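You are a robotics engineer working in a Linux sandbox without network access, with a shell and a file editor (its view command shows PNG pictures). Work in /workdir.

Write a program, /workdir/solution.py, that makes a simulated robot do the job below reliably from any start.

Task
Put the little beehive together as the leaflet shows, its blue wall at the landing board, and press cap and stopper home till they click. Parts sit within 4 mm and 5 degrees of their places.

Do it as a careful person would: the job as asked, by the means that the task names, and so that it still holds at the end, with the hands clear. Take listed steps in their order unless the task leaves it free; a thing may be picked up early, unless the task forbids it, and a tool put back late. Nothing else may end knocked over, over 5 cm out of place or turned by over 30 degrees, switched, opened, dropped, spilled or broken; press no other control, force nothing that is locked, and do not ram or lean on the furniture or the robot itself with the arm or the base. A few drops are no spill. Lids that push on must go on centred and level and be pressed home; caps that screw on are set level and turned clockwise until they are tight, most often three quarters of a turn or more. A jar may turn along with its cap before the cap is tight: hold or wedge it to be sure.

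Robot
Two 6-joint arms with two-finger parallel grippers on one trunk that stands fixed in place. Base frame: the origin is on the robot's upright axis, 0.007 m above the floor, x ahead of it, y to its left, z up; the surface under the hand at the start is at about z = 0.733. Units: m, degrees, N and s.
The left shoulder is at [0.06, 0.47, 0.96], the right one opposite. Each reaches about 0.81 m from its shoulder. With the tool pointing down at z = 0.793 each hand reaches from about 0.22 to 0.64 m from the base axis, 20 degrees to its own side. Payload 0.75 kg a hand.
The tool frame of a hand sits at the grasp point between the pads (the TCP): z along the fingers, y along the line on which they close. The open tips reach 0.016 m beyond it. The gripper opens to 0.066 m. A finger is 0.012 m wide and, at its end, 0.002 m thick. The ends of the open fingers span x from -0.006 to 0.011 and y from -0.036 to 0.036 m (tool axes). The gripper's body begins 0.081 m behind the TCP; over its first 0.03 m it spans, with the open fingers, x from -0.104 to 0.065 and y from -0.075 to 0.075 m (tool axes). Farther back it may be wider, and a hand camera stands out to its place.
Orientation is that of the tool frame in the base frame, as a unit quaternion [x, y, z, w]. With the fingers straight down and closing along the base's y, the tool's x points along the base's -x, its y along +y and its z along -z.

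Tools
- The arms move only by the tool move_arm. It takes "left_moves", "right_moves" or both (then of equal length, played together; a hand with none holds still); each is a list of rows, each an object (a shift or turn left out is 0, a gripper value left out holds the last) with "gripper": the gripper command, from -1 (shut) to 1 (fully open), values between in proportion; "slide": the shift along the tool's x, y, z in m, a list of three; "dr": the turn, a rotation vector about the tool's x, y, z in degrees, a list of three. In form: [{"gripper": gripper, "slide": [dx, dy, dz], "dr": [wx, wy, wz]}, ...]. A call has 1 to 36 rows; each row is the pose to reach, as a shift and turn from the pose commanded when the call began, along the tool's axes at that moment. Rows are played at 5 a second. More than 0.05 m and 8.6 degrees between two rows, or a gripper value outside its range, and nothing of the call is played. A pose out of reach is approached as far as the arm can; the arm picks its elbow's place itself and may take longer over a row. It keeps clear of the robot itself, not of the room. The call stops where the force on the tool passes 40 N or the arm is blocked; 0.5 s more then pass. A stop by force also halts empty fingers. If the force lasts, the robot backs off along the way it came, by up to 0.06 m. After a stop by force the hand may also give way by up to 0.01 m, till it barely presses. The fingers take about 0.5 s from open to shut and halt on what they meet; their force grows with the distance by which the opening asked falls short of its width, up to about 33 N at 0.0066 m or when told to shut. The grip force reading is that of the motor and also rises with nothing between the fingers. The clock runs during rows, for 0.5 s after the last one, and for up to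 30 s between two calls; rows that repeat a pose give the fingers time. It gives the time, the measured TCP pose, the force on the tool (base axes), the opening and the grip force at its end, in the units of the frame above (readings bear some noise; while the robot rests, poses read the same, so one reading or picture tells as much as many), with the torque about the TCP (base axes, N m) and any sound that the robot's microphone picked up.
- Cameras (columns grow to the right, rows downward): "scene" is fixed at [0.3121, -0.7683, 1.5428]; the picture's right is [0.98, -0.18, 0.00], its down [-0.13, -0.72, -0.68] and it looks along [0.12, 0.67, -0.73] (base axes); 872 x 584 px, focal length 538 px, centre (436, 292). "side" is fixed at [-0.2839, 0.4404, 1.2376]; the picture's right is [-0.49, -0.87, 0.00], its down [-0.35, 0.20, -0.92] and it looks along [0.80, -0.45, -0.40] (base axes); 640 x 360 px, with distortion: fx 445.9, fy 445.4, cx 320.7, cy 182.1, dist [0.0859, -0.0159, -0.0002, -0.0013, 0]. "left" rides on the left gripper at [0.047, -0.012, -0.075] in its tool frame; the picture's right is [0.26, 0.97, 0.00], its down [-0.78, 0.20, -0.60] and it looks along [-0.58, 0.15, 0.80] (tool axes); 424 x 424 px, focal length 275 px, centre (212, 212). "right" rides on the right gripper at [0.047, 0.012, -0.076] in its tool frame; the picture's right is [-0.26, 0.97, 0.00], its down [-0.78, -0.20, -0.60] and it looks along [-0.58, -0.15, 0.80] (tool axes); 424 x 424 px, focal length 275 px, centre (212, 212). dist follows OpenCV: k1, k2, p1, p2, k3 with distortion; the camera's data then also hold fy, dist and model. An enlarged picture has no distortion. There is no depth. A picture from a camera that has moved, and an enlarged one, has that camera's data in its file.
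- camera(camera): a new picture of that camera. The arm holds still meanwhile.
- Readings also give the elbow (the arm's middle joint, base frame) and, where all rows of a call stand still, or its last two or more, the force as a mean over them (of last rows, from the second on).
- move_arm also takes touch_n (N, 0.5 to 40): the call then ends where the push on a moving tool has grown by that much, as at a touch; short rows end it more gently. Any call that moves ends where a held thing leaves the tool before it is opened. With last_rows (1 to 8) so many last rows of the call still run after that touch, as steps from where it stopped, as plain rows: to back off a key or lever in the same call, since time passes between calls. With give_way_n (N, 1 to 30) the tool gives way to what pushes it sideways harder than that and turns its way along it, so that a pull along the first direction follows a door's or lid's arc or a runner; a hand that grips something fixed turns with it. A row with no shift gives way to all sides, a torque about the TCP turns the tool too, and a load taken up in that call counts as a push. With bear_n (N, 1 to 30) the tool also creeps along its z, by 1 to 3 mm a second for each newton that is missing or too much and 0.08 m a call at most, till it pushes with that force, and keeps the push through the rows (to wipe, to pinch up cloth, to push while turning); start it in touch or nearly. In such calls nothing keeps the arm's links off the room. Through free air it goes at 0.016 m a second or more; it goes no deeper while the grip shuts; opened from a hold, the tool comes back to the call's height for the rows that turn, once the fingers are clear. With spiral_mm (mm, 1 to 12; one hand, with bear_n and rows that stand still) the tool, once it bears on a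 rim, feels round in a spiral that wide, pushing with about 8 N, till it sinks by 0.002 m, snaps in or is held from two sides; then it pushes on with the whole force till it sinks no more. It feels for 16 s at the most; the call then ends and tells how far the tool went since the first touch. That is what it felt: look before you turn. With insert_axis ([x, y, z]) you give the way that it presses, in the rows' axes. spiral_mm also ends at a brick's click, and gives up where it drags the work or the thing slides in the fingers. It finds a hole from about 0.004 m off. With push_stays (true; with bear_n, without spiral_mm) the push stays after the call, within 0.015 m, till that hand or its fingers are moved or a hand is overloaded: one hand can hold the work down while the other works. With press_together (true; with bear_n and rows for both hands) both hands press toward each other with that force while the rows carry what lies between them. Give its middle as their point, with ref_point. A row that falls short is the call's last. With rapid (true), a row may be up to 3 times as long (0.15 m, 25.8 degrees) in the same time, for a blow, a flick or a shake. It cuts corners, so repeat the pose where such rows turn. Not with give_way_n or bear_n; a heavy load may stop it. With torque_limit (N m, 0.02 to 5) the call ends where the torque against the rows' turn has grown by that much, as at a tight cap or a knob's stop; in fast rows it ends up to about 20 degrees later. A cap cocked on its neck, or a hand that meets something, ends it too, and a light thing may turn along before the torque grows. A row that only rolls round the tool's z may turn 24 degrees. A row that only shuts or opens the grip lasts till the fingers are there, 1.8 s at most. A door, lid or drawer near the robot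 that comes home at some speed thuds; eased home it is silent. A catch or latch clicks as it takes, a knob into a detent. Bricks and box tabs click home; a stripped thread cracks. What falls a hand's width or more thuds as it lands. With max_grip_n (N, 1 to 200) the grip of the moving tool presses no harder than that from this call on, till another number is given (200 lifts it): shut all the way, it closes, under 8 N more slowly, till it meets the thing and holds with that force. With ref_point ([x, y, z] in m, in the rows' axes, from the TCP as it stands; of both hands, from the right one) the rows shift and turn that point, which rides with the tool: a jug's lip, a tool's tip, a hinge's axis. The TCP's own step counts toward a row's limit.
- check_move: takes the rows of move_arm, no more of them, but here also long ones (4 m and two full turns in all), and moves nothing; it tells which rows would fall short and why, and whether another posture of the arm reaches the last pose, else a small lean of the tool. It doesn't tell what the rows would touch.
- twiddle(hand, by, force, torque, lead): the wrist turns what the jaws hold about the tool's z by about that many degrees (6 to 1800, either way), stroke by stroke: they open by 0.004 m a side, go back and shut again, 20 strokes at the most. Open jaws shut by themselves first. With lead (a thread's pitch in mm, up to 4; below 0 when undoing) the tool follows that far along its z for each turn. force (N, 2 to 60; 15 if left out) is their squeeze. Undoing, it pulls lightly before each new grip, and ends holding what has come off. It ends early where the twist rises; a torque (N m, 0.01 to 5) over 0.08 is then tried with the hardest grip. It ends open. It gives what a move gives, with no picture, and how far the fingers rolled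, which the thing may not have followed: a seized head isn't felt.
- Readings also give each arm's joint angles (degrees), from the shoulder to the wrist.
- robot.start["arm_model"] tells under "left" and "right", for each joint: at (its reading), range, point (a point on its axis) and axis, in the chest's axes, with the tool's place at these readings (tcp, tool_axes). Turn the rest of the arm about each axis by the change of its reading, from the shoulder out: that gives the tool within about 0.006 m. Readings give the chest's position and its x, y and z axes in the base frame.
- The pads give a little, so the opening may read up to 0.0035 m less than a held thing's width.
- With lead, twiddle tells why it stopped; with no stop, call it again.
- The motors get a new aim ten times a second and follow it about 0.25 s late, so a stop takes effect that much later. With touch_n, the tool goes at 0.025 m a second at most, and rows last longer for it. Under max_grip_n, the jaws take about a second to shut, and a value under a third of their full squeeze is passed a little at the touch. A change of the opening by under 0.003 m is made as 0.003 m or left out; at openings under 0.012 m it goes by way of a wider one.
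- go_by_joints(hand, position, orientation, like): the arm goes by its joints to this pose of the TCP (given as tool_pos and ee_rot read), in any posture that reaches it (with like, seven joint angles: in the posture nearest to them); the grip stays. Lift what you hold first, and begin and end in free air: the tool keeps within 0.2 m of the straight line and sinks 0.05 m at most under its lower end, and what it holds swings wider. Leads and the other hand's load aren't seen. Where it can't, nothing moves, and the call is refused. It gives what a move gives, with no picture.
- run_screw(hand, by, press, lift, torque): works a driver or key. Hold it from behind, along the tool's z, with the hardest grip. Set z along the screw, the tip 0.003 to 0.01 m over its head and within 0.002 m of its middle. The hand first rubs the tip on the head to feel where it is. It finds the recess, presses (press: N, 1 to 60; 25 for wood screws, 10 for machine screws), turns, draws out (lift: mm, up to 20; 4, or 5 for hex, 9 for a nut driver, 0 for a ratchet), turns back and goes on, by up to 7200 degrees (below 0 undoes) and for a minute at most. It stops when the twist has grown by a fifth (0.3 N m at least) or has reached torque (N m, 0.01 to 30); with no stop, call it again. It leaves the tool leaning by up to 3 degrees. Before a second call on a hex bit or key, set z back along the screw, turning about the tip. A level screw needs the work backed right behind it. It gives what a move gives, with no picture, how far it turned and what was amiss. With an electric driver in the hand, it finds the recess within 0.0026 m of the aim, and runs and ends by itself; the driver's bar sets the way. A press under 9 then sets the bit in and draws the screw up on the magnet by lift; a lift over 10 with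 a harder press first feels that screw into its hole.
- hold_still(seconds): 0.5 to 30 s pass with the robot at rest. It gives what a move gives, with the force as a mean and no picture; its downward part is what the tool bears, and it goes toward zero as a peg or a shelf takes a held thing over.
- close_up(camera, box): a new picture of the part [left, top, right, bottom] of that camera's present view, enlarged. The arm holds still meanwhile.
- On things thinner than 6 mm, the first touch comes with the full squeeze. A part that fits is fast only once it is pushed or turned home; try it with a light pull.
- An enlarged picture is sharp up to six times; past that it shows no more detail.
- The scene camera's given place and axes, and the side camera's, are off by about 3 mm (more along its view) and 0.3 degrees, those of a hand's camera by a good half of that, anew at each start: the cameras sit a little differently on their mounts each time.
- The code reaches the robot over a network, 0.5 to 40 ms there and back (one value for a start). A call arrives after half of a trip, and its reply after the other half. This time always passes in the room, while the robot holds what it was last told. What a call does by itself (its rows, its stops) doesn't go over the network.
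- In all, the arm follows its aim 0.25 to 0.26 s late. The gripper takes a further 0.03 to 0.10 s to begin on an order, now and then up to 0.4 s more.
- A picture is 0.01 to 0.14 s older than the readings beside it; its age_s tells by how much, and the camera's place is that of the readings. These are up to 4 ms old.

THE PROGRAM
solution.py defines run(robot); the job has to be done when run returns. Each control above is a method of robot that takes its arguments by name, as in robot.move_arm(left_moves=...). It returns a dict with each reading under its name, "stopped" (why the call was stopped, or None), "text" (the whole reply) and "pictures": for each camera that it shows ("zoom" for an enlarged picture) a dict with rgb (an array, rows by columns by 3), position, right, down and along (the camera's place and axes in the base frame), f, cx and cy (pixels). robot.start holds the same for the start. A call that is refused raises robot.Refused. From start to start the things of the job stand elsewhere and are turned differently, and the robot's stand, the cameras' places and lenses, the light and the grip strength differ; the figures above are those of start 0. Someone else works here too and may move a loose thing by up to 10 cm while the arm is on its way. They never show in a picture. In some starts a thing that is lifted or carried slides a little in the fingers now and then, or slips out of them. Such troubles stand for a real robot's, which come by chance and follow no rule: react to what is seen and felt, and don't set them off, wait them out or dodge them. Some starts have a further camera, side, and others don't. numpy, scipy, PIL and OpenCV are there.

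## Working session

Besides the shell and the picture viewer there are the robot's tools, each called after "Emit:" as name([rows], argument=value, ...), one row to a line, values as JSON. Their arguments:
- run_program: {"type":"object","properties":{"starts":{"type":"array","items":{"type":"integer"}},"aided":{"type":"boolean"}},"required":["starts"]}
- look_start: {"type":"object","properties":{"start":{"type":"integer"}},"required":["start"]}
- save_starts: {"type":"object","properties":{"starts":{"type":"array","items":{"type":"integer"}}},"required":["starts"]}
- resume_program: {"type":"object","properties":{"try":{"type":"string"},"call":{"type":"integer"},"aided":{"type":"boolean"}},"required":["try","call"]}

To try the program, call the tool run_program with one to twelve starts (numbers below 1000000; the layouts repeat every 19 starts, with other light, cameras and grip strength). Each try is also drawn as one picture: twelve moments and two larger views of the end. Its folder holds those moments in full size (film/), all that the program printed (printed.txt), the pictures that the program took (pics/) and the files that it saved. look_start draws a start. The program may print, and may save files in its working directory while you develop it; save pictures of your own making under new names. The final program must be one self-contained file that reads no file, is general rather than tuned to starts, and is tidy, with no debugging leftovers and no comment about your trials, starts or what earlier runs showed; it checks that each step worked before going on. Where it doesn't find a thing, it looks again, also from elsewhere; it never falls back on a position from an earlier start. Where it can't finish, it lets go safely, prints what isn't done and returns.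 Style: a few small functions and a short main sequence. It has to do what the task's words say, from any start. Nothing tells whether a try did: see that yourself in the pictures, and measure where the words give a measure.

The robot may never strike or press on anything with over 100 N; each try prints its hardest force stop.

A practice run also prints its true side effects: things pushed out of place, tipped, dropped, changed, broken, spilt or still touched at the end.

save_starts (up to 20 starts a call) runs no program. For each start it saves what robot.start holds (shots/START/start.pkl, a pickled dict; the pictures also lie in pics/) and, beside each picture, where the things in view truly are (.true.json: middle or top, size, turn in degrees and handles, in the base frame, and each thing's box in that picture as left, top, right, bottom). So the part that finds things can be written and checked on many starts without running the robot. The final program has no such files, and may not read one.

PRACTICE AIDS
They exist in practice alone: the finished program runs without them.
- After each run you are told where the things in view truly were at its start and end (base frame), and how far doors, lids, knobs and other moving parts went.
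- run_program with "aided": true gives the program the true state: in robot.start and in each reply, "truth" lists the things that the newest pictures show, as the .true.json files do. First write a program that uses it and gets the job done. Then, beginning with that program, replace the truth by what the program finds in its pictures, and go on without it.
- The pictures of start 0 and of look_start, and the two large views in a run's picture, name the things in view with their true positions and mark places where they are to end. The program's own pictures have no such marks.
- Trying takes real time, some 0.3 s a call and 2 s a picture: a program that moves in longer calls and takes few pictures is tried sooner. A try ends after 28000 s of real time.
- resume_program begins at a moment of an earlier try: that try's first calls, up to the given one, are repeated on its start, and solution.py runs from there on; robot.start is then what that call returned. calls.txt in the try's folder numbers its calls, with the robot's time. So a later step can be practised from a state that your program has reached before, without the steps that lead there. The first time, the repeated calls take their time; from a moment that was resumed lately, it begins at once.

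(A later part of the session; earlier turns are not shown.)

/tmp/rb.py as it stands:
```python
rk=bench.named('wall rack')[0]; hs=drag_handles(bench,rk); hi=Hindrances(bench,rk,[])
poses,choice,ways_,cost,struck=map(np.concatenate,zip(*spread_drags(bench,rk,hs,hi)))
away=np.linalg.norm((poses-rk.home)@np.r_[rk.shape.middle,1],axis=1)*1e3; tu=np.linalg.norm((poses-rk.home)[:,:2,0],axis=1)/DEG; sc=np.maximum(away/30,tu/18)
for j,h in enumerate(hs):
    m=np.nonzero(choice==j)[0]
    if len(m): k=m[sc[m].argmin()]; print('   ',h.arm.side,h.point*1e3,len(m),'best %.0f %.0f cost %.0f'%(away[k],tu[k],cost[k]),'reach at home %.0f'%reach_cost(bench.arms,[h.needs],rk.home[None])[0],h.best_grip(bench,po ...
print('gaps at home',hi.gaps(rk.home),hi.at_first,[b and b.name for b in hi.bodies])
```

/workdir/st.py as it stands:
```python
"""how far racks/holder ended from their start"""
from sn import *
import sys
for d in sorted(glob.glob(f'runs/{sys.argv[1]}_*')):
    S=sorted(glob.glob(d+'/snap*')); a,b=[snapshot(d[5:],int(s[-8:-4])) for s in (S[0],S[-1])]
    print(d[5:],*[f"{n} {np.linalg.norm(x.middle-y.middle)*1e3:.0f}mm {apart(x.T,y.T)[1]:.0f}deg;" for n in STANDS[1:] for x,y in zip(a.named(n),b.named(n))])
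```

```bash
cd /workdir && cat src/k_dragging.py
```

```text
# ---------------------------------------------------------------- drawing things within reach

FOOTING = {"floor": 115, "wall rack": 90, "roof": 120}  # how far the friction under a thing reaches from its middle (mm)
OUT_OF_REACH, PULL_COST, BARRED, STEPS = 25, 3, 500, 26
SLANTS = (10, 18, 25, 32, 38)  # how far the fingers may lean that drag the rack by a wall
COURSES = np.exp(1j * np.arange(0, 360, 5) * DEG)


def wrists(tools):
    return tools[..., :3, 3] - HAND_LENGTH * tools[..., :3, 2]


@functools.cache
def placing_needs(place):
    """Where over the floor a wrist may be to set a part in, and at what cost."""
    part, grasps = Body(place.name, SHAPES[place.name], np.eye(4)), grasps_of(place.name)
    hive = [Body("floor", SHAPES["floor"], np.eye(4))]
    hive += [Body(done.name, SHAPES[done.name], done.seats[0]) for done in LEAFLET[:LEAFLET.index(place)]]
    hands, options = hand_balls(grasps.width + 5), []
    for seat in place.seats[:2]:
        cost = grasps.price + slant_cost(part, grasps.T, seat) + nearness_cost(placed(shift(z=place.drop) @ seat @ grasps.T, hands), hive)
        options.append(np.c_[wrists(shift(z=place.entry + HOVER) @ seat @ grasps.T), cost][cost < cost.min() + 5])
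    return np.unique(np.vstack(options).round(3), axis=0)


def picking_needs(bench, part, ground, options=None, chosen=True):
    """Where over its ground a wrist may be to pinch a part, and at what cost."""
    grasps, needs = grasps_of(part.name), []
    for degrees, price in options or leans(part):
        k = np.isfinite(grasps.spans(degrees)) & chosen
        tools, hands = part.T @ grasps.askew(degrees)[k], hand_balls(grasps.spans(degrees)[k] + 8)
        cost = nearness_cost(placed(tools, hands), [bench.table, *(b for b in bench.group(ground) if b is not part)])
        cost += 2 * price + grasps.price[k] + twist_cost(part, grasps.T[k], tools) * (not options) + 4 * (1 + tools[:, 2, 2]) ** 2
        needs.append(np.c_[wrists(inv(ground.T) @ tools), cost][cost < 2 * OUT_OF_REACH])
    return np.unique(np.vstack(needs).round(3), axis=0)


def reach_cost(arms, needs, poses):
    """For each pose of a level ground, how hard it is for the arms to meet all these needs."""
    if len(poses) > 2000:
        return np.concatenate([reach_cost(arms, needs, half) for half in np.array_split(poses, 2)])
    shoulders = np.array([arm.shoulder for arm in arms]) - poses[:, None, :3, 3]
    shoulders, total = np.float32(shoulders @ poses[:, :3, :3]), 0
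    for options in map(np.float32, needs):
        at = options[:, :3]
        span = np.sqrt((shoulders ** 2).sum(2)[..., None] + (at ** 2).sum(1) - 2 * shoulders @ at.T)
        span += 2.3 * np.maximum(shoulders[:1, :, 2:] - at[:, 2] + 0.02, 0) ** 2  # the upper arm does not go below the level
        over = np.maximum(span - 0.545, 0)
        total += (options[:, 3] + np.where(span < 0.592, (over / 0.028) ** 2, OUT_OF_REACH + 300 * (over - 0.04))).min((1, 2), initial=1e4)
    return total


class Handle:
    """A place by which an arm can drag a thing, with all its grips and the cost of taking each of them now."""

    def __init__(self, bench, ground, arm, part, options, costs, here):
        grasps = grasps_of(part.name)
        self.arm, self.part, self.point = arm, part, (inv(ground.T) @ part.T @ grasps.at[here.argmax()])[:3, 3]
        fitting = np.isfinite([grasps.spans(lean) for lean, _ in options]) & here
        self.costs, self.grips = costs[fitting], [(k, options[j][0]) for j, k in zip(*np.nonzero(fitting))]
        self.holds = np.vstack([inv(ground.T) @ part.T @ grasps.askew(lean)[k] for (lean, _), k in zip(options, fitting)])
        self.needs = picking_needs(bench, part, ground, options, here)
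        self.ground, self.footing = ground, FOOTING[ground.name] * MM
        self.friction = 0.8 * sum(HEFT.get(body.name, 0) for body in bench.group(ground))
        self.toil = PULL_COST + (self.point - ground.shape.middle)[2] / (60 * MM)
        self.hooked = part is ground and self.point[2] > ground.shape.high[2]  # with the shut fingers at the end of a pocket
        self.inward = (np.clip(self.point, ground.shape.low, ground.shape.high) - self.point) * [1, 1, 0]  # for a push
        if self.hooked:
            self.inward = np.array([np.copysign(28, self.point[0]), 0, -13]) * MM

    def tipping(self, courses):
        """How hard a wall has to be held down, for the force with which it is drawn along its pocket."""
        x, _, z = self.point
        return racked(self.part) * np.abs(courses.real) * (z - 20 * MM) / (self.part.shape.high[0] - np.sign(courses.real) * x)

    @property
    def awkward(self):
        """What a step costs on each of the courses, as the thing itself has them."""
        angle = lambda way: np.abs(np.angle(COURSES * (way @ [1, -1j, 0]))) / DEG
        return (np.interp(angle(self.ground.shape.middle - self.point), (0, 90), (0.3, 0))
                + np.interp(angle(self.inward) * self.inward.any() / (1 + 2 * self.hooked), (15, 32, 33), (0, 0.6, BARRED))
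                + np.interp(self.tipping(COURSES), (0.35, 1, 1.01), (0, 1.6, BARRED)))

    def stiff(self):
        """The same handle, with the wrist keeping the thing from turning as it would."""
        handle = copy.copy(self)
        handle.footing, handle.toil = 2.5 * self.footing, self.toil + PULL_COST
        return handle

    def like(self, other):
        return self.footing == other.footing and np.allclose(self.point, other.point)

    def reaches(self, arm, poses, obstacles):
        """Which grips an arm can have at which poses of the thing."""
        postures = backward(arm.shoulder, poses @ self.holds[:, None])
        clear = np.isfinite(strain(postures))
        clear[clear] = room(arm.balls(postures[clear], 30), obstacles) > 8 * MM
        return clear

    def best_grip(self, bench, poses, obstacles):
        """How many of these poses the best grip reaches, how many all grips of both arms reach, and that grip."""
        own, others = [self.reaches(arm, poses, obstacles) for arm in (self.arm, bench.other(self.arm))]
        reached = np.cumprod(own, 1).sum(1)
        best = np.argmin(self.costs + (reached < len(poses)) * PULL_COST + 10 / (reached + 0.01))
        return reached[best], np.cumprod((own | others).sum(0) > 2).sum(), (self, *self.grips[best])


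def drag_handles(bench, ground):
    """The best places by which a thing can be dragged."""
    parts, found = [body for body in bench.group(ground) if body.name.endswith(("floor", "roof", "wall", "rack", "board"))], []
    for part, arm in itertools.product(parts, bench.arms):
        options, places = [(degrees, price / 3) for degrees, price in leans(part)], grasps_of(part.name).at[:, :3, 3]
        if racked(part):
            options = [(int(sign * slant - lean_of(part)), (slant - SLANTS[0]) / 4) for slant in SLANTS for sign in (-1, 1)]
        costs = np.array([pick_costs(bench, arm, part, 0, [option])[0] for option in options])
        for here in (places == np.unique(places, axis=0)[:, None]).all(2):
            found.append((costs[:, here].min(), arm, part, options, costs, here))
    handles = [Handle(bench, ground, *rest) for cost, *rest in sorted(found, key=first)[:14 if parts[1:] else 24] if np.isfinite(cost)]
    handles += [handle.stiff() for handle in handles if racked(handle.part) and handle.point[1] < -80 * MM]
    return [handle for handle in handles if handle.friction < 4 or not handle.hooked]


def spots(poses, points):
    """Where over the table these points of a stack of frames are, as complex numbers."""
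    return ((poses[..., :2, :3] @ points[..., None])[..., 0] + poses[..., :2, 3]) @ [1, 1j]


def pivots(point, yaws):
    """Turns about the upright through a point."""
    return np.array([pose(point) @ turn("z", yaw) @ pose(-point) for yaw in yaws])


def drawn(ground, footings, poses, points, steps):
    """The poses that a thing comes to when a point of it is drawn by a short step."""
    hand = spots(poses, points)
    lever = hand - spots(poses, ground.shape.centre)
    swing = (lever.conj() * steps).imag / (footings ** 2 + np.abs(lever) ** 2)
    origin, M = hand * (1 - np.exp(1j * swing)) + steps, np.zeros_like(poses) + np.eye(4)
    M[..., :3, :3], M[..., 0, 3], M[..., 1, 3] = about("z", swing), origin.real, origin.imag
    return M @ poses


def trail(handle, point, goal):
    """The poses that a thing goes through when a point of it is drawn straight to a spot."""
    poses = [handle.ground.T]
    for left in (3, 2, 1):
        poses.append(drawn(handle.ground, handle.footing, poses[-1], point, (goal - spots(poses[-1], point)) / left))
    return np.array(poses)


class Hindrances:
    """The things on the table and the mat's edge (None), as a dragged thing meets them, with the price of each."""

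    def __init__(self, bench, ground, movable):
        self.rim = outline(ground.shape, ground.T)
        self.bodies = [None, *(body for body in bench.resting(*bench.group(ground)) if not body.base)]
        maps = [distances(footprint(body.shape, [body.T])) if body else bench.mat_room() for body in self.bodies]
        self.maps = np.int8(np.clip(np.stack(maps, -1), -99, 99))
        self.prices = np.array([3 + min(least_pick_cost(bench, body), BARRED) + (body.shape.radius / (38 * MM)) ** 2
                                if body in movable else BARRED for body in self.bodies])
        self.elbow_room = [40 if body in movable and body.shape.radius < 0.1 else 0 for body in self.bodies]
        self.at_first = np.maximum(self.gaps(ground.T), np.where(self.prices < 8, 14, -99))

    def gaps(self, poses):
        return self.maps[cells(placed(np.float32(poses), self.rim))].min(-2)

    def met(self, poses, step):
        """Which of them are in the way to these poses, and which would be too near if the thing stayed there."""
        gaps = self.gaps(poses)
        return gaps < np.minimum(self.at_first - 4 + step / 2, 12), gaps < np.minimum(self.at_first - 4, self.elbow_room)


def spread_drags(bench, ground, handles, hindrances):
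    """Grows the ways to drag a thing step by step. Gives for each pose its handle, its way, its cost and what has to go."""
    choice = np.repeat(np.arange(len(handles)), 12)
    poses, course = np.tile(ground.T, (len(choice), 1, 1)), np.arange(len(choice)) * 30 * DEG
    struck, ways = np.zeros((len(choice), 1), bool), np.zeros((len(choice), STEPS), int)
    points, footings, awkward, toil = map(np.array, zip(*((h.point, h.footing, h.awkward, h.toil) for h in handles)))
    toil, effort, seen = toil[choice], np.zeros(len(choice)), np.zeros(0)
    for step in range(STEPS):
        k = np.repeat(np.arange(len(choice)), 12000 // max(len(choice), 1))
        choice, course, effort, ways = choice[k], course[k] + bench.random.normal(0, 0.35, len(k)), effort[k], ways[k]
        poses = drawn(ground, footings[choice], poses[k], points[choice], 15 * MM * np.exp(1j * course))
        middles, (passing, staying) = spots(poses, ground.shape.middle), hindrances.met(poses, step)
        yaws, struck = np.arctan2(poses[:, 1, 0], poses[:, 0, 0]), struck[k] | passing
        toil = toil[k] + 0.1 + 0.04 * step + awkward[choice, np.int32(np.rint((course - yaws) / (5 * DEG))) % len(COURSES)]
        prices = struck @ hindrances.prices
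        marks = np.c_[middles.real, middles.imag, yaws, course, choice, prices] / [0.01, 0.01, 0.08, 1.5, 1, 5]
        marks = np.rint(marks) @ 200.0 ** np.arange(6)
        k = np.argsort(toil + 0.3 * effort)
        k = k[np.unique(marks[k], return_index=True)[1]]
        k = bench.random.permutation(k[(prices[k] + toil[k] < BARRED) & ~np.isin(marks[k], seen)])[:4000]
        for j, handle in enumerate(handles):
            mine = k[choice[k] == j]
            effort[mine] = np.maximum(effort[mine], reach_cost(bench.arms, [handle.needs], poses[mine]))
        k = k[effort[k] < OUT_OF_REACH]
        choice, course, effort, ways, poses, struck, toil = (values[k] for values in (choice, course, effort, ways, poses, struck, toil))
        ways[:, step:], seen = len(seen) + np.arange(len(k))[:, None], np.r_[seen, marks[k]]
        yield poses, choice, ways, toil + 0.3 * effort + (struck | staying[k]) @ hindrances.prices, struck | staying[k]


def later_pick_cost(bench, part, site):
    """How hard a part will be to pick up once the hive stands at this site."""
    later, part = copy.copy(bench), copy.copy(part)
    later.bodies = [Body("hive", HIVE, site), *(body for body in bench.bodies if body.name not in ("floor", part.name))]
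    face_arms(later, part)
    return least_pick_cost(later, part)


class Goal:
    """What a thing is dragged for: a quick estimate of what its poses cost, and a check of the pose that it has."""

    def __init__(self, ground, estimate, enough, check=lambda: 0):
        self.ground, self.estimate, self.enough, self.check = ground, estimate, enough, check

    def cost(self, bench, T):
        group, now = bench.group(self.ground), self.ground.T
        move(group, T)
        checked = self.check()
        move(group, now)
        return max(checked, self.estimate(T[None])[0])


def plan_drag(bench, goal, movable):
    """The best way to drag a thing; None if there is no need or no gain.

    Gives the first grip, the poses of the whole way, how many of them that grip reaches, and the loose things in the way.
    """
    ground, now = goal.ground, goal.cost(bench, goal.ground.T)
    if now * bench.urgency < goal.enough or not (handles := drag_handles(bench, ground)):
        return None
    hindrances = Hindrances(bench, ground, movable)
    poses, choice, ways, cost, struck = map(np.concatenate, zip(*spread_drags(bench, ground, handles, hindrances)))
    cost, after = cost / bench.urgency, goal.estimate(poses)
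    near = lambda k: np.linalg.norm((poses - poses[k])[:, :2, ::3] * [0.15, 1], axis=(1, 2)) < 22 * MM
    for _ in range(120):
        if (cost + after).min(initial=now) >= 0.9 * now:
            break
        end = np.argmin(cost + after)
        way, loose = np.unique(ways[end]), list(itertools.compress(hindrances.bodies, struck[end]))
        obstacles, alike = [TRUNK, *bench.resting(*bench.group(ground), *loose)], filter(handles[choice[end]].like, handles)
        reached, covered, grip = max((handle.best_grip(bench, poses[way], obstacles) for handle in alike), key=first)
        if (stuck := max(covered, reached) if reached > 1 else reached) < len(way):
            cost[(near(way[stuck])[ways] if stuck > 2 else ways == way[stuck]).any(1) & (choice == choice[end])] = np.inf
        elif (truly := goal.cost(bench, poses[end])) > after[end] + 2:
            after = np.maximum(after, truly * near(end))
        else:
            log('   drag plan', ground.name, 'merit %.1f from %.1f' % (truly, now), offset(ground.T, poses[end])[[0, 1, 5]] * SC[[0, 1, 5]], reached, 'of', len(way), 'try', _, len(poses), [b.name for b in loose])
            return grip, poses[way], reached, loose
    return None


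def pull(handle, way, holds, lead):
    """Takes a thing through some poses by the first of the holds that reaches; gives its likely pose and the joints' next lead."""
    arm, point = handle.arm, apply(holds[0], PINCH * MM)
    start, (begin, end) = spots(arm.T, PINCH * MM), spots(way[[0, -1]], point)
    tools = pose(np.array([(start - begin).real, (start - begin).imag, 0])) @ way[1:] @ holds[:, None]
    tools = tools[np.argmin(np.maximum(np.linalg.norm(wrists(tools) - arm.shoulder, axis=2).max(1), 0.59))]
    slid = np.diff(spots(way[[0, -1]], handle.ground.shape.centre))[0]
    push = handle.friction * slid / np.sqrt(abs(slid * (end - begin)))
    press = 2 * handle.hooked + 0.5 * handle.tipping(push / (way[0, :2, 0] @ [1, 1j]))
    short = arm.haul(tools, np.array([push.real, push.imag, -press]), lead)
    return trail(handle, point, begin + spots(arm.T, PINCH * MM) - start)[-1], np.clip(0.8 * lead + 0.7 * short, -2 * DEG, 2 * DEG)


def ease_back(bench, arm, wall, k, tool):
    """Takes the hand back with a wall that may have tipped up in its pocket; if the wall has come out, the hand keeps it."""
    arm.glide(tool, 4, free=False)
    seats = [leaning(wall, degrees) for degrees in (-8, 0, 8)]
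    look_among(bench, wall, swings(arm, grasps_of(wall.name).T[k]), seats)
    if np.greater(apart(wall.T, seats[1]), (10, 24)).any():
        seize(arm, wall, k)
        raise Trouble(f"the {wall.name} has come out of the rack")


def drag(bench, grip, poses):
    """Pinches a thing and draws it over the mat by stages, looking after each; the wrist turns along with it."""
    (handle, k, lean), lead = grip, 0
    arm, part, ground = handle.arm, handle.part, handle.ground
    park(bench, bench.other(arm))
    slant = lean_of(part) + lean if racked(part) else lean
    pinch(bench, arm, part, k, lean)
    slants = np.linspace(np.copysign(SLANTS[0], slant), slant, 6) - lean_of(part) if racked(part) else np.linspace(0, slant, 6)
    holds = inv(ground.T) @ part.T @ np.array([grasps_of(part.name).askew(degrees)[k] for degrees in slants])
    holds = pose(0.7 * handle.inward) @ holds
    point = apply(holds[0], PINCH * MM)
    if handle.hooked:
        arm.glide(ground.T @ holds[0], 5, free=False)
    slips = [*pivots(point, (0, -5, 5)), *(shift(y=y) for y in (-15, 15, 30) if racked(part))]
    for done, goal in enumerate(poses[:0:-3][::-1] if len(poses) > 1 else poses):
        way = trail(handle, point, spots(goal, point))
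        spare = room(placed(way, ground.shape.balls), bench.resting(*bench.group(ground)), 7 * MM)
        if done and (spare.min() < spare[0] - 3 * MM or apart(way[-1], goal)[1] > 15):
            break
        T, lead = pull(handle, way, holds, lead)
        locate(bench, ground, [*(T @ slip for slip in slips), *way[:2]])
        log('   stage', offset(way[0], way[-1])[[0, 1, 5]] * SC[[0, 1, 5]], 'went', offset(way[0], ground.T)[[0, 1, 5]] * SC[[0, 1, 5]], 'footing', handle.footing, 'crept', (apply(inv(ground.T) @ arm.T, PINCH * MM) - point) * 1e3)
        crept = (apply(inv(ground.T) @ arm.T, PINCH * MM) - point) * [1, not racked(part), 1]
        if np.linalg.norm(crept) > (22 if handle.inward.any() else 9) * MM:
            if racked(part):
                ease_back(bench, arm, part, k, pose(-ground.T[:3, :3] @ crept) @ arm.T)
            break
    let_go(bench, arm, part)
    locate(bench, ground, [ground.T @ slip for slip in slips])
    log('   DRAGGED', offset(poses[-1], ground.T) * SC)


# ---------------------------------------------------------------- making room

def free_seats(bench, arm, part, attitude, swept):
    """Poses on the bare mat, clear of the swept area and apart from each other, that suit a part, with their costs."""
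    taken = np.any([footprint(body.shape, [body.T]) for body in bench.resting(part)], 0)
    spare = np.minimum(np.minimum(distances(swept) - 10, distances(taken)), bench.mat_room() - 15 + part.shape.radius / (6 * MM))
    turned = [bench.table.T @ turn("z", heading(part.T @ inv(attitude)) + yaw) @ attitude for yaw in range(-90, 91, 15)]
    seats = (np.array([pose(spot) for spot in GROUND[::4, ::4][spare[::4, ::4] > 20]])[:, None] @ turned).reshape(-1, 4, 4)
    gap = spare[cells(placed(np.float32(seats), outline(part.shape, attitude)))].min(1)
    few = bench.random.permutation(np.nonzero(gap > 12)[0])[:3000]
    seats, gap, model = seats[few], gap[few], Body(part.name, part.shape, turned[0])
    cost = reach_cost([arm], [picking_needs(bench, model, bench.table)], seats @ inv(model.T) @ bench.table.T)
    cost += (np.maximum(50 - gap, 0) / 25) ** 2 + np.linalg.norm((seats - part.T) * [0.3, 0.3, 0.3, 4], axis=(1, 2))
    for _ in range(30):
        if cost.min(initial=np.inf) < 15:
            k = cost.argmin()
            yield cost[k], seats[k]
            cost[np.linalg.norm((seats - seats[k]) * ([part.shape.radius / 2] * 3 + [1]), axis=(1, 2)) < 40 * MM] = np.inf


def possible_holds(bench, arm, part):
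    """The holds that an arm can get on a part, from the table or by hand-overs, with their widths and costs."""
    grasps, holder = grasps_of(part.name), part.base
    if holder not in bench.arms:
        return grasps.T, grasps.width, pick_costs(bench, arm, part)[0]
    costs = HAND_OVER_COST * (1 + len(part.misses)) + grasps.beside(holder.hold, holder.gap)
    if arm is not holder:
        return grasps.T, grasps.width, costs
    costs = HAND_OVER_COST + (costs[:, None] + grasps.pairs).min(0)
    return np.vstack([[arm.hold], grasps.T]), np.r_[arm.gap, grasps.width], np.r_[0, costs]


def resting_attitudes(bench, part):
    """How a part may be put on the table, each with its cost; at the worst, as it hangs in the hand."""
    attitudes = [(max(lying(part.shape), key=lambda T: T[2, :3] @ part.T[2, :3]), 0), (attitudes_of(part.name, fallen=False)[0], 0)]
    if part.base in bench.arms:
        hanging = Body(part.name, part.shape, turn("y", 180) @ inv(part.base.hold))
        attitudes.append((pose(-np.r_[hanging.middle[:2], hanging.corners[:, 2].min()]) @ hanging.T, 20))
    return attitudes


def waiting_place(bench, part, swept, site):
    """The spot on the table from which a part can best be fetched later, with the cost of putting it there."""
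    best, held = (np.inf, None), part.base in bench.arms
    builder = min(bench.arms, key=lambda arm: np.linalg.norm(arm.shoulder - site[:3, 3]))
    for arm in sorted(bench.arms, key=lambda arm: (arm is not part.base, arm is not builder)):
        holds, widths, picks = possible_holds(bench, arm, part)
        picks += HAND_OVER_COST * (arm is not builder)
        few = picks < picks.min() + (20 if held else 6)
        for attitude, price in resting_attitudes(bench, part):
            for cost, seat in free_seats(bench, arm, part, attitude, swept):
                if cost + price + picks.min() < best[0]:
                    place = Place(part.name, [seat], entry=10)
                    cost += price + (picks[few] + place_costs(bench, arm, part, place, holds[few], widths[few])[0]).min()
                    if cost < best[0]:
                        later = later_pick_cost(bench, Body(part.name, part.shape, seat), site)
                        best = min(best, (cost + (min(later, BARRED) if held else later), place), key=first)
    return best


def set_aside(bench, part, swept, site):
    """Gets a loose thing out of the swept area and out of the hive's shadow; tells whether it was moved."""
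    cost, place = waiting_place(bench, part, swept, site)
    if part.name == "roof" and not part.base and cost > 8:
        goal, away = picking_goal(bench, part, site), distances(swept)
        overlap = lambda poses: np.maximum(20 - away[cells(placed(np.float32(poses), outline(part.shape, part.T)))].min(1), 0)
        if bring(bench, Goal(part, lambda poses: goal.estimate(poses) + 2 * overlap(poses), 10, goal.check), swept):
            return True
    if place:
        put_down(bench, fetch(bench, part, place), place)
    return place is not None


def fetch_hemmed_in(bench, swept, site):
    """Moves the loose parts that would be much harder to get at once the hive stands at this site."""
    for part in bench.loose():
        if part.middle[0] < TRUNK.shape.high[0]:
            bring_part(bench, part)
        if later_pick_cost(bench, part, site) > least_pick_cost(bench, part) + 5:
            set_aside(bench, part, swept, site)


def bring(bench, goal, reserved=False, pulls=8):
    """Drags a thing, in as many pulls as are of use, to where its pose has the least cost; tells whether it was moved."""
    ground, movable, moved = goal.ground, bench.loose(), False
    for _ in range(pulls):
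        if not (plan := plan_drag(bench, goal, movable)):
            break
        grip, poses, reached, loose = plan
        swept, site = footprint(ground.shape, poses) | reserved, poses[-1] if ground is bench.floor else bench.floor.T
        for part in sorted(loose, key=lambda body: (body.shape.radius < 0.1, body.name == "roof", least_pick_cost(bench, body))):
            if not set_aside(bench, part, swept, site):
                movable.remove(part)
                break
        else:
            if ground is bench.floor:
                fetch_hemmed_in(bench, swept, site)
            drag(bench, grip, poses[:reached])
            moved = True
    return moved


def picking_goal(bench, ground, site):
    """To get at the roof, or at all the walls in their rack, with the hive at this site."""
    parts = bench.group(ground)[1:] or [ground]
    needs = [picking_needs(bench, part, ground) for part in parts]
    ground.home = ground.T if ground.home is None else ground.home
    bother = lambda poses: racked(parts[0]) * np.interp(straying(ground, poses), (0, 0.3, 20), (0, 4, 10))
    return Goal(ground, lambda poses: reach_cost(bench.arms, needs, poses) + bother(poses), 10,
                lambda: sum(min(later_pick_cost(bench, part, site), OUT_OF_REACH) for part in parts))


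def rack_way(bench):
    """A map of where the wall rack would be drawn if the hive were out of the way."""
    without = copy.copy(bench)
    without.bodies = bench.resting(bench.floor)
    plans = [plan_drag(without, picking_goal(without, rack, np.eye(4)), without.loose()) for rack in bench.named("wall rack")]
    return footprint(SHAPES["wall rack"], [T for plan in plans if plan for T in plan[1]])


def shadow_cost(bench, part):
    """Gives a quick estimate, for poses of the hive, of how much they add to the cost of picking up a part."""
    without, grasps, options = copy.copy(bench), grasps_of(part.name), [(2 * OUT_OF_REACH, distances(bench.mat & False))]
    without.bodies = bench.resting(*bench.group(bench.floor))
    face_arms(without, part)
    for arm in bench.arms:
        costs, leans = pick_costs(without, arm, part)
        for k in np.argsort(costs)[:min(np.isfinite(costs).sum(), 30):2]:
            tools = part.T @ grasps.askew(leans[k])[k] @ [np.eye(4), shift(z=-50)]
            balls = arm.balls(backward(arm.shoulder, tools), grasps.width[k] + 8).reshape(-1, 4)
            balls, covered = balls[balls[:, 2] - balls[:, 3] < bench.table.T[2, 3] + HIVE.high[2]], np.zeros_like(bench.mat, np.uint8)
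            for row, column, radius in zip(*cells(balls), balls[:, 3]):
                cv2.circle(covered, (int(column), int(row)), int(radius / CELL), 1, -1)
            options.append((costs[k], distances(covered > 0)))
    ends = lambda poses: cells(placed(poses, np.array([(-40, 0, 0, 0), (40, 0, 0, 0)]) * MM))
    least = min(map(first, options))
    return lambda poses: np.min([cost + np.maximum(122 - away[ends(poses)].min(1), 0) for cost, away in options], 0) - least


def bring_hive(bench, part, place):
    """Sees to it that the arms get to the hive's empty places, this one above all, and to the parts round it."""
    floor, needs = bench.floor, [placing_needs(empty) for empty in LEAFLET if not empty.part]
    begun = len(bench.group(floor)) > 1
    shadows = [shadow_cost(bench, body) for body in bench.loose() if (body is part or not begun) and least_pick_cost(bench, body) > 10]
    reach = lambda poses: 1.5 * reach_cost(bench.arms, needs, poses) + sum(shadow(poses) for shadow in shadows)
    check = lambda: 2 * min(OUT_OF_REACH, *map(np.min, onward_costs(bench, part, place, 0).values()))
    if begun:
        bring(bench, Goal(floor, reach, 1.8 * OUT_OF_REACH, check))
    else:
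        away = distances(rack_way(bench))
        bring(bench, Goal(floor, lambda poses: reach(poses) + np.maximum(160 - away[cells(poses[:, :3, 3])], 0) / 2, 26, check))
        fetch_hemmed_in(bench, footprint(floor.shape, [floor.T]), floor.T)


def straying(body, poses):
    """By how much these poses of a thing that is no part of the hive lie too far from where it stood."""
    away = np.linalg.norm((poses - body.home) @ np.r_[body.shape.middle, 1], axis=1) / (30 * MM)
    turned = np.linalg.norm((poses - body.home)[:, :2, 0], axis=1) / (18 * DEG)
    return np.linalg.norm(np.maximum([away, turned], 1) - 1, axis=0)


def homing_goal(rack):
    return Goal(rack, lambda poses: np.interp(straying(rack, poses), (0, 0.3, 20), (0, 25, 300)), 24)


def draw_rack_back(bench, rack):
    """Where the empty rack could not be slid home, draws it back by its last wall, as far as that stays within reach."""
    emptied, homing, picking = copy.copy(bench), homing_goal(rack), picking_goal(bench, rack, bench.floor.T)
    emptied.bodies = [body for body in bench.bodies if body.name in STANDS]
    plan = plan_drag(emptied, homing, [])
    if homing.cost(emptied, plan[1][-1] if plan else rack.T) > 32:
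        bring(bench, Goal(rack, lambda poses: homing.estimate(poses) + 2 * picking.estimate(poses), 45,
                          lambda: homing.cost(bench, rack.T) + 4 * picking.check()), pulls=4)


def put_rack_back(bench):
    """Slides the emptied wall rack back to where it stood."""
    for rack in bench.named("wall rack"):
        if rack.home is not None:
            bring(bench, homing_goal(rack), pulls=14)
            if straying(rack, rack.T[None])[0] > 0.6:
                print("The wall rack is not back where it stood.")
```

```bash
cd /workdir && cat src/l_main.py && cat rb.py && cat src/b_parts.py
```

```text
# ---------------------------------------------------------------- the job

def free_hand(bench, arm):
    """After a mishap: finds out whether a hand still has its part, and gets it clear of things."""
    part = arm.held
    if part:
        arm.grip(0)
        if arm.clicked:
            part.base = bench.floor
        if arm.gap > 0.8 and part.base is arm:
            lift_clear(bench, arm, 96)
            return locate(bench, part, swings(arm, arm.hold))
        arm.held = None
        if part.base is arm:
            bench.lose(part)
    if arm.shut or clearance(bench, arm, backward(arm.shoulder, arm.T[None]))[0] < 15 * MM:
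        let_go(bench, arm, part)
    if arm.T[2, 3] < bench.table.T[2, 3] + 0.18:
        lift_clear(bench, arm, 96)


def recover(bench):
    for arm in sorted(bench.arms, key=lambda arm: arm.held is not None):
        free_hand(bench, arm)
    take_stock(bench)


def persist(bench, step, *arguments):
    """Does a step, and after each mishap sorts things out and tries it again; tells whether it got done."""
    for attempt in range(12):
        bench.wary = attempt < 8
        try:
            if attempt:
                recover(bench)
            step(bench, *arguments)
            return True
        except Exception as trouble:
            print(trouble)
    return False


def empty_hands(bench, wanted=None):
    """Puts down what the hands hold, but for the wanted part."""
    for arm in bench.arms:
        if arm.held not in (None, wanted) and not set_aside(bench, arm.held, footprint(HIVE, [bench.floor.T]), bench.floor.T):
            raise Trouble(f"there is no room for the {arm.held.name}")


def fill(bench, place):
    """Gets a part of the right kind into a place of the hive."""
    spare = [part for part in bench.named(place.name) if all(part is not other.part for other in LEAFLET)]
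    if not spare:
        raise Trouble(f"the {place.name} is not to be seen")
    place.base = bench.floor
    part = max(spare, key=lambda part: (part.base is place.base, part.base in bench.arms, not part.base, part.middle[0]))
    if not place.holds(part) or place.clicks and not any(arm.clicked for arm in bench.arms):
        empty_hands(bench, part)
        for body in bench.loose():
            face_arms(bench, body)
        bring_hive(bench, part, place)
        bring_part(bench, part)
        if racked(part) and bench.group(part.base)[1:] == [part] and bench.urgency == 1:
            draw_rack_back(bench, part.base)
        set_in(bench, fetch(bench, part, place), place)
    place.part, part.base, bench.urgency = part, place.base, 1
    for arm in bench.arms:
        arm.clicked = False


def stand_back(bench):
    for arm in bench.arms:
        park(bench, arm)


def run(robot):
    bench = Bench(robot)
    if persist(bench, survey):
        for place in LEAFLET:
            if not persist(bench, fill, place):
                break
    for step in (empty_hands, put_rack_back, stand_back):
        persist(bench, step)
    missing = [place.name for place in LEAFLET if not place.part]
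    print("Not fitted: " + ", ".join(missing) if missing else "The hive is put together.")
"""offline: rack homing with ideal drags. python3 rb.py RUN:call ..."""
from sn import *
def drag(bench,grip,poses):
    h,k,lean=grip; move(bench.group(h.ground),poses[-1]); print('     by',h.arm.side,h.part.name,h.point*1e3,lean,'footing',h.footing,'->',off(h.ground))
off=lambda r:'%.0fmm %.0fdeg'%(np.linalg.norm(r.middle-apply(r.home,r.shape.middle))*1e3,apart(r.T,r.home)[1])
G['drag']=drag; G['log']=lambda *a:None; G['set_aside']=lambda b,p,*a:print('   aside',p.name)
for a in sys.argv[1:]:
    run,n=a.split(':'); b=snapshot(run,int(n)); r=b.named('wall rack')[0]; w=b.group(r)[1]
    print(run,off(r),'pick %.1f'%least_pick_cost(b,w))
    bring_part(b,w); draw_rack_back(b,r); print('   pick %.1f'%least_pick_cost(b,w))
    b.bodies=[x for x in b.bodies if x.name in STANDS]; put_rack_back(b)
# ---------------------------------------------------------------- the parts (millimetres)

COLOURS = {  # brightness against the mat, log(red / green), log(blue / green), and their spreads
    "mat": (0.0, -0.10, -0.27, 0.5, 0.06, 0.08), "oak": (-0.1, 0.36, -0.54, 0.4, 0.08, 0.17),
    "pine": (0.3, 0.25, -0.42, 0.4, 0.07, 0.13), "blue": (-0.1, -0.23, 0.07, 0.4, 0.14, 0.11),
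    "white": (0.4, 0.08, -0.13, 0.4, 0.07, 0.10), "brown": (-0.6, 0.32, -0.30, 0.35, 0.11, 0.12),
    "yellow": (0.0, 0.27, -1.15, 0.6, 0.14, 0.42), "green": (-0.1, -0.42, -0.42, 0.4, 0.18, 0.16),
    "red": (-0.3, 0.95, -0.18, 0.5, 0.40, 0.15), "pink": (0.1, 0.58, 0.11, 0.5, 0.20, 0.10),
    "zinc": (0.3, 0.03, -0.04, 0.45, 0.08, 0.12), "black": (-1.0, 0.09, -0.13, 0.5, 0.10, 0.19),
    "mesh": (-0.1, 0.08, -0.12, 0.8, 0.08, 0.10), "hole": (-0.9, 0.05, -0.35, 0.6, 0.16, 0.25),
    "bore": (-0.6, 0.62, 0.10, 0.5, 0.20, 0.10), "robot": (-0.7, 0.07, -0.10, 0.5, 0.08, 0.10),
}
PAINTS, HUES = list(COLOURS), np.float32(list(COLOURS.values()))
SIGNS = list(itertools.product((-1, 1), (-1, 1)))


def floor_shape():
    solids = [box(115, 77, (16, 30), "oak"), box(50, (-104, -77), (22, 30), "oak")]
    solids += [box((80 * s, 110 * s), 77, (0, 16), "oak") for s in (-1, 1)]
    post = (((92.9, 115), (54.9, 77)), ((87, 115), (68.2, 77)), ((106.2, 115), (49, 77)), ((87, 95.8), (49, 57.8)))
    solids += [box(np.multiply(x, sx), np.multiply(y, sy), (30, 135), "oak", 1.5) for sx, sy in SIGNS for x, y in post]
    return Shape(solids)


def long_wall_shape(paint):
    """The notched ledge is on the +y side, the rails for a slide on the -y side."""
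    solids = [box(92.5, 5, (0, 105), paint), box(86, (5, 13), (78.3, 86.8), "pine")]
    solids += [box((max(x - 7.5, -86), min(x + 7.5, 86)), (5, 13), (86.8, 93.6), "pine", 2)
               for x in 35 * (np.arange(6) - 2.5)]
    for s in (-1, 1):
        solids += [box((22.4 * s, 28.4 * s), (-13, -5), (1.1, 48.5), "zinc"),
                   box((17 * s, 28.4 * s), (-13, -9), (1.1, 48.5), "zinc")]
    return Shape(solids)


def frame_shape():
    bars = [box(7.9, (40 * s, 46 * s), (0, 76.4), "pine") for s in (-1, 1)]
    return Shape([box(9.5, 56.5, (76.4, 85), "pine"), box(7.9, 46, (0, 6), "pine"), box(1.5, 40, (6, 76.4), "yellow"), *bars])


def feeder_shape():
    solids = [box(12, 46, (0, 3), "black")]
    for s in (-1, 1):
        solids += [box((9.5 * s, 12 * s), 46, (0, 85), "black"), box(12, (43 * s, 46 * s), (0, 85), "black"),
                   box(9.4, (46 * s, 56.5 * s), (76.4, 85), "black")]
    return Shape(solids)


def wall_rack_shape():
    """Only the nearest pocket is hollow, for a finger to go in."""
    wood = ((105.2, (-82.4, 65)), (105.2, (-103.4, -94)), ((55.3, 105.2), (-94, -82.4)), ((-105.2, -55.3), (-94, -82.4)))
    pockets = ((55.3, (-52.1, -40.5)), (93.3, 5.8), (29.2, (-13.8, 0)), (93.3, (44.3, 55.9)), (29.2, (36.3, 50)))
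    return Shape([*(box(x, y, (0, 20), "brown") for x, y in wood), *(box(x, y, (19, 20.02), "hole") for x, y in pockets)])


def slide_shape(paint, *openings):
    return Shape([box(22, (-3, 0), (0, 80), paint), box(7.5, (-17.6, -3), (64, 79.7), paint),
                  *(box(x, (-3.02, 0.02), z, look) for x, z, look in openings)])


SHAPES = {
    "floor": floor_shape(),
    "blue wall": long_wall_shape("blue"),
    "white wall": long_wall_shape("white"),
    "end wall": Shape([plate(54.5, 5, 105, "pine", 1.5)]),
    "yellow slide": slide_shape("yellow", *((12, (z, z + 4), "hole") for z in (4, 10, 16))),
    "green slide": slide_shape("green", (15, (11, 47), "mesh")),
    "feeder": feeder_shape(),
    "slab": Shape([plate(7.6, 39, 76, "white", 2)]),
    "frame": frame_shape(),
    "crown board": Shape([box(95, 48, (0, 4.7), "pine"), box(86, 57, (0, 4.7), "pine"),
                          box((13.2, 26.6), 25.7, (4.7, 22.7), "brown", 1),
                          disc(7, (4, 4.72), "mat", -17.5), disc(9.1, (4, 4.72), "mat", 70)]),
    "cage": Shape([disc(6.4, (0, 51.5), "yellow", taper=1.3), disc(13.1, (51.5, 62.3), "yellow"), disc(5.9, (62.3, 70), "yellow")]),
    "stopper": Shape([disc(8.8, (0, 4.7), "red", taper=1.1), disc(12.5, (4.7, 17.2), "red", bevel=1)]),
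    "cap": Shape([disc(10.6, (0, 14), "pink", bevel=1), disc(6.6, (-0.02, 1), "bore")]),
    "roof": Shape([box(126, 88, (44.5, 47.5), "zinc"), box(123.3, 85.4, (0, 44.5), "blue"),
                   box(39.5, 7.6, (47.5, 67.3), "brown", 1)]),
    "wall rack": wall_rack_shape(),
    "holder": Shape([box(100, 24.5, (0, 25.5), "brown"), box((62.5, 77.5), 7.5, (20, 25.52), "hole"),
                     *(box((x - 23, x + 23), (3.2, 7.8), (20, 25.52), "hole") for x in (-68, 2))]),
    "frame rack": Shape([box((-244.3, 18), 58, (0, 20), "brown")]),
}
STANDS = ("floor", "wall rack", "frame rack", "holder")
HIVE = Shape([box(115, 82, (0, 135), "oak")])
STOCK = {
    "wall rack": [("white wall", shift(0, 50.1, 6)), ("blue wall", shift(0, 0, 6)),
                  ("end wall", shift(0, -46.3, 6)), ("end wall", shift(0, -88.2, 6))],
    "frame rack": [("slab", shift(0, 0, 6)), *(("frame", shift(-93.1 - 44.1 * k, 0, 6)) for k in range(4))],
}
SLOTS = {  # where else parts may be stowed
    "frame rack": [("feeder", shift(-46, 0, 6))],
    "holder": [*(("cage", shift(x, 0, 6)) for x in (-70, 70)),
               *((name, shift(x, 0, 6) @ turn("z", yaw) @ shift(y=7))
                 for name in ("yellow slide", "green slide") for x in (-68, 0, 68) for yaw in (0, 180))],
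}
LONG_WALL_PINCHES = [("y", 10, grid((-70, -35, 0, 35, 70), 0, 95) + grid((-78, 78), 0, (20, 60)))]
SLIDE_PINCHES = [("x", 15, grid(0, (-9, -12.5), 70)), ("x", 44, grid(0, -5.5, (45, 68)) + grid(0, -2.5, 74) + grid(0, -1.5, (12, 40))),
                 ("y", 3, grid((-15, 15), -1.5, (27, 54))), ("z", 15.7, grid(0, -9, 72))]
PINCHES = {  # the axis along which the fingers close, the width between them (none to push) and the points between their tips
    "floor": [(axis, 28, grid((-101, 101), (-63, 63), 118)) for axis in "xy"],
    "wall rack": [("y", 9.4, grid((-40, 0, 40), -98.7, 11)),
                  ("round", 0, grid((-70, 0, 70), (-116, 78), 8) + grid((-118, 118), (-75, -19, 37), 8)
                   + grid((-68, 68), 0, 25) + grid((-30, 30), (-88.2, -46.3), 25))],
    "blue wall": LONG_WALL_PINCHES, "white wall": LONG_WALL_PINCHES,
    "end wall": [("y", 10, grid((-40, -20, 0, 20, 40), 0, 90) + grid((-42, 42), 0, (24, 55, 72)))],
    "yellow slide": SLIDE_PINCHES, "green slide": SLIDE_PINCHES,
    "feeder": [("x", 24, grid(0, (-34, -17, 0, 17, 34), 78) + grid(0, (-34, 34), (14, 45)))],
    "slab": [("x", 15.2, grid(0, (-27, -13, 0, 13, 27), 67.5) + grid(0, (-27, 27), (12, 38)))],
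    "frame": [("x", 19, grid(0, (-40, -20, 0, 20, 40), 74)), ("x", 15.8, grid(0, (-39, 39), (12, 45)))],
    "crown board": [("x", 13.4, grid(19.9, (-15, 0, 15), 12)), ("z", 4.7, grid((-60, -10), (-44, 44), 2.35))],
    "cage": [("round", 26.2, grid(0, 0, 57)), ("round", 12.8, grid(0, 0, 25))],
    "stopper": [("round", 25, grid(0, 0, 11))],
    "cap": [("round", 21.2, grid(0, 0, 7))],
    "roof": [("y", 15.2, grid((-28, -14, 0, 14, 28), 0, 55))],
}
LEDGE_PINCHES = [("z", 8.5, grid((-35, 0, 35), 8, 82.5)), ("x", 56.8, grid(0, -8, 40))]
SHALLOW_PINCHES = {  # for parts that lie flat
    "blue wall": LEDGE_PINCHES, "white wall": LEDGE_PINCHES,
    "feeder": [("z", 8.6, grid((-2, 2), (-53, 53), 80.7)), ("y", 3, grid(0, (-44.5, 44.5), 80))],
    "frame": [("z", 8.6, grid((-4.5, 4.5), (-28, 0, 28), 80.7)), ("y", 6, grid((-4, 4), (-43, 43), (20, 50)))],
}
HEFT = {"floor": 4.5, "wall rack": 4, "blue wall": 1.2, "white wall": 1.2, "end wall": 0.7, "feeder": 0.7, "slab": 1.0,
        "frame": 0.5, "crown board": 0.7, "roof": 3.0}  # newtons; the other parts weigh next to nothing
```

```bash
cd /workdir && nproc && cat sn.py && ls runs | tail -20 && ls runs/069_start185 | grep snap | tail -5; ls runs/069_start201 | grep snap | tail -5; python3 st.py 069
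```

```text
2
"""load a snapshot offline: bench=snapshot('034_start118',285)"""
from dr import *
def snapshot(run,n):
    _,bench,L=U(open(f'/workdir/runs/{run}/snap{n:04d}.pkl','rb')).load()
    for p,l in zip(LEAFLET,L): p.base,p.part=l
    return bench
G['log']=print; G['SC']=SC=np.array([1e3]*3+[1/DEG]*3)
np.set_printoptions(precision=1,suppress=True,linewidth=200)
def topmap(bench,extra=(),f='v/a.jpg',K=2.4):
    m=bench.mat_room(); im=np.zeros(m.shape+(3,),np.uint8); im[m>0]=(70,90,70); im[bench.mat]=(110,150,110); im=cv2.resize(im,None,fx=K,fy=K,interpolation=cv2.INTER_NEAREST)
    P=lambda p:np.int32(((p[...,:2]-GROUND[0,0,:2])/CELL+.5)[...,::-1]*K)
    for b in bench.bodies: cv2.polylines(im,[cv2.convexHull(P(b.corners))],True,(255,255,255),1)
    for s,T in extra: cv2.polylines(im,[cv2.convexHull(P(apply(T,s.corners)))],True,(255,0,255),1)
    for a in bench.arms: cv2.circle(im,tuple(map(int,P(a.shoulder))),int(.72/CELL*K),(255,255,0),1)
    Image.fromarray(im[::-1,::-1]).save(f)
065_start193
065_start194
065_start195
065_start196
065_start197
066_start185
066_start192
066_start195
066_start198
066_start199
066_start200
066_start201
067_start1
068_start198
069_start185
069_start192
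069_start195
069_start199
069_start200
069_start201
snap1610.pkl
snap1662.pkl
snap1719.pkl
snap1773.pkl
snap1774.pkl
snap1625.pkl
snap1681.pkl
snap1737.pkl
snap1792.pkl
snap1895.pkl
069_start185 wall rack 116mm 36deg; frame rack 2mm 0deg; holder 2mm 0deg;
069_start192 wall rack 21mm 11deg; frame rack 2mm 0deg; holder 2mm 0deg;
069_start195 wall rack 28mm 15deg; frame rack 1mm 0deg; holder 2mm 0deg;
069_start199 wall rack 24mm 13deg; frame rack 2mm 0deg; holder 1mm 0deg;
069_start200 wall rack 34mm 11deg; frame rack 1mm 0deg; holder 2mm 0deg;
069_start201 wall rack 103mm 24deg; frame rack 5mm 0deg; holder 2mm 0deg;
```

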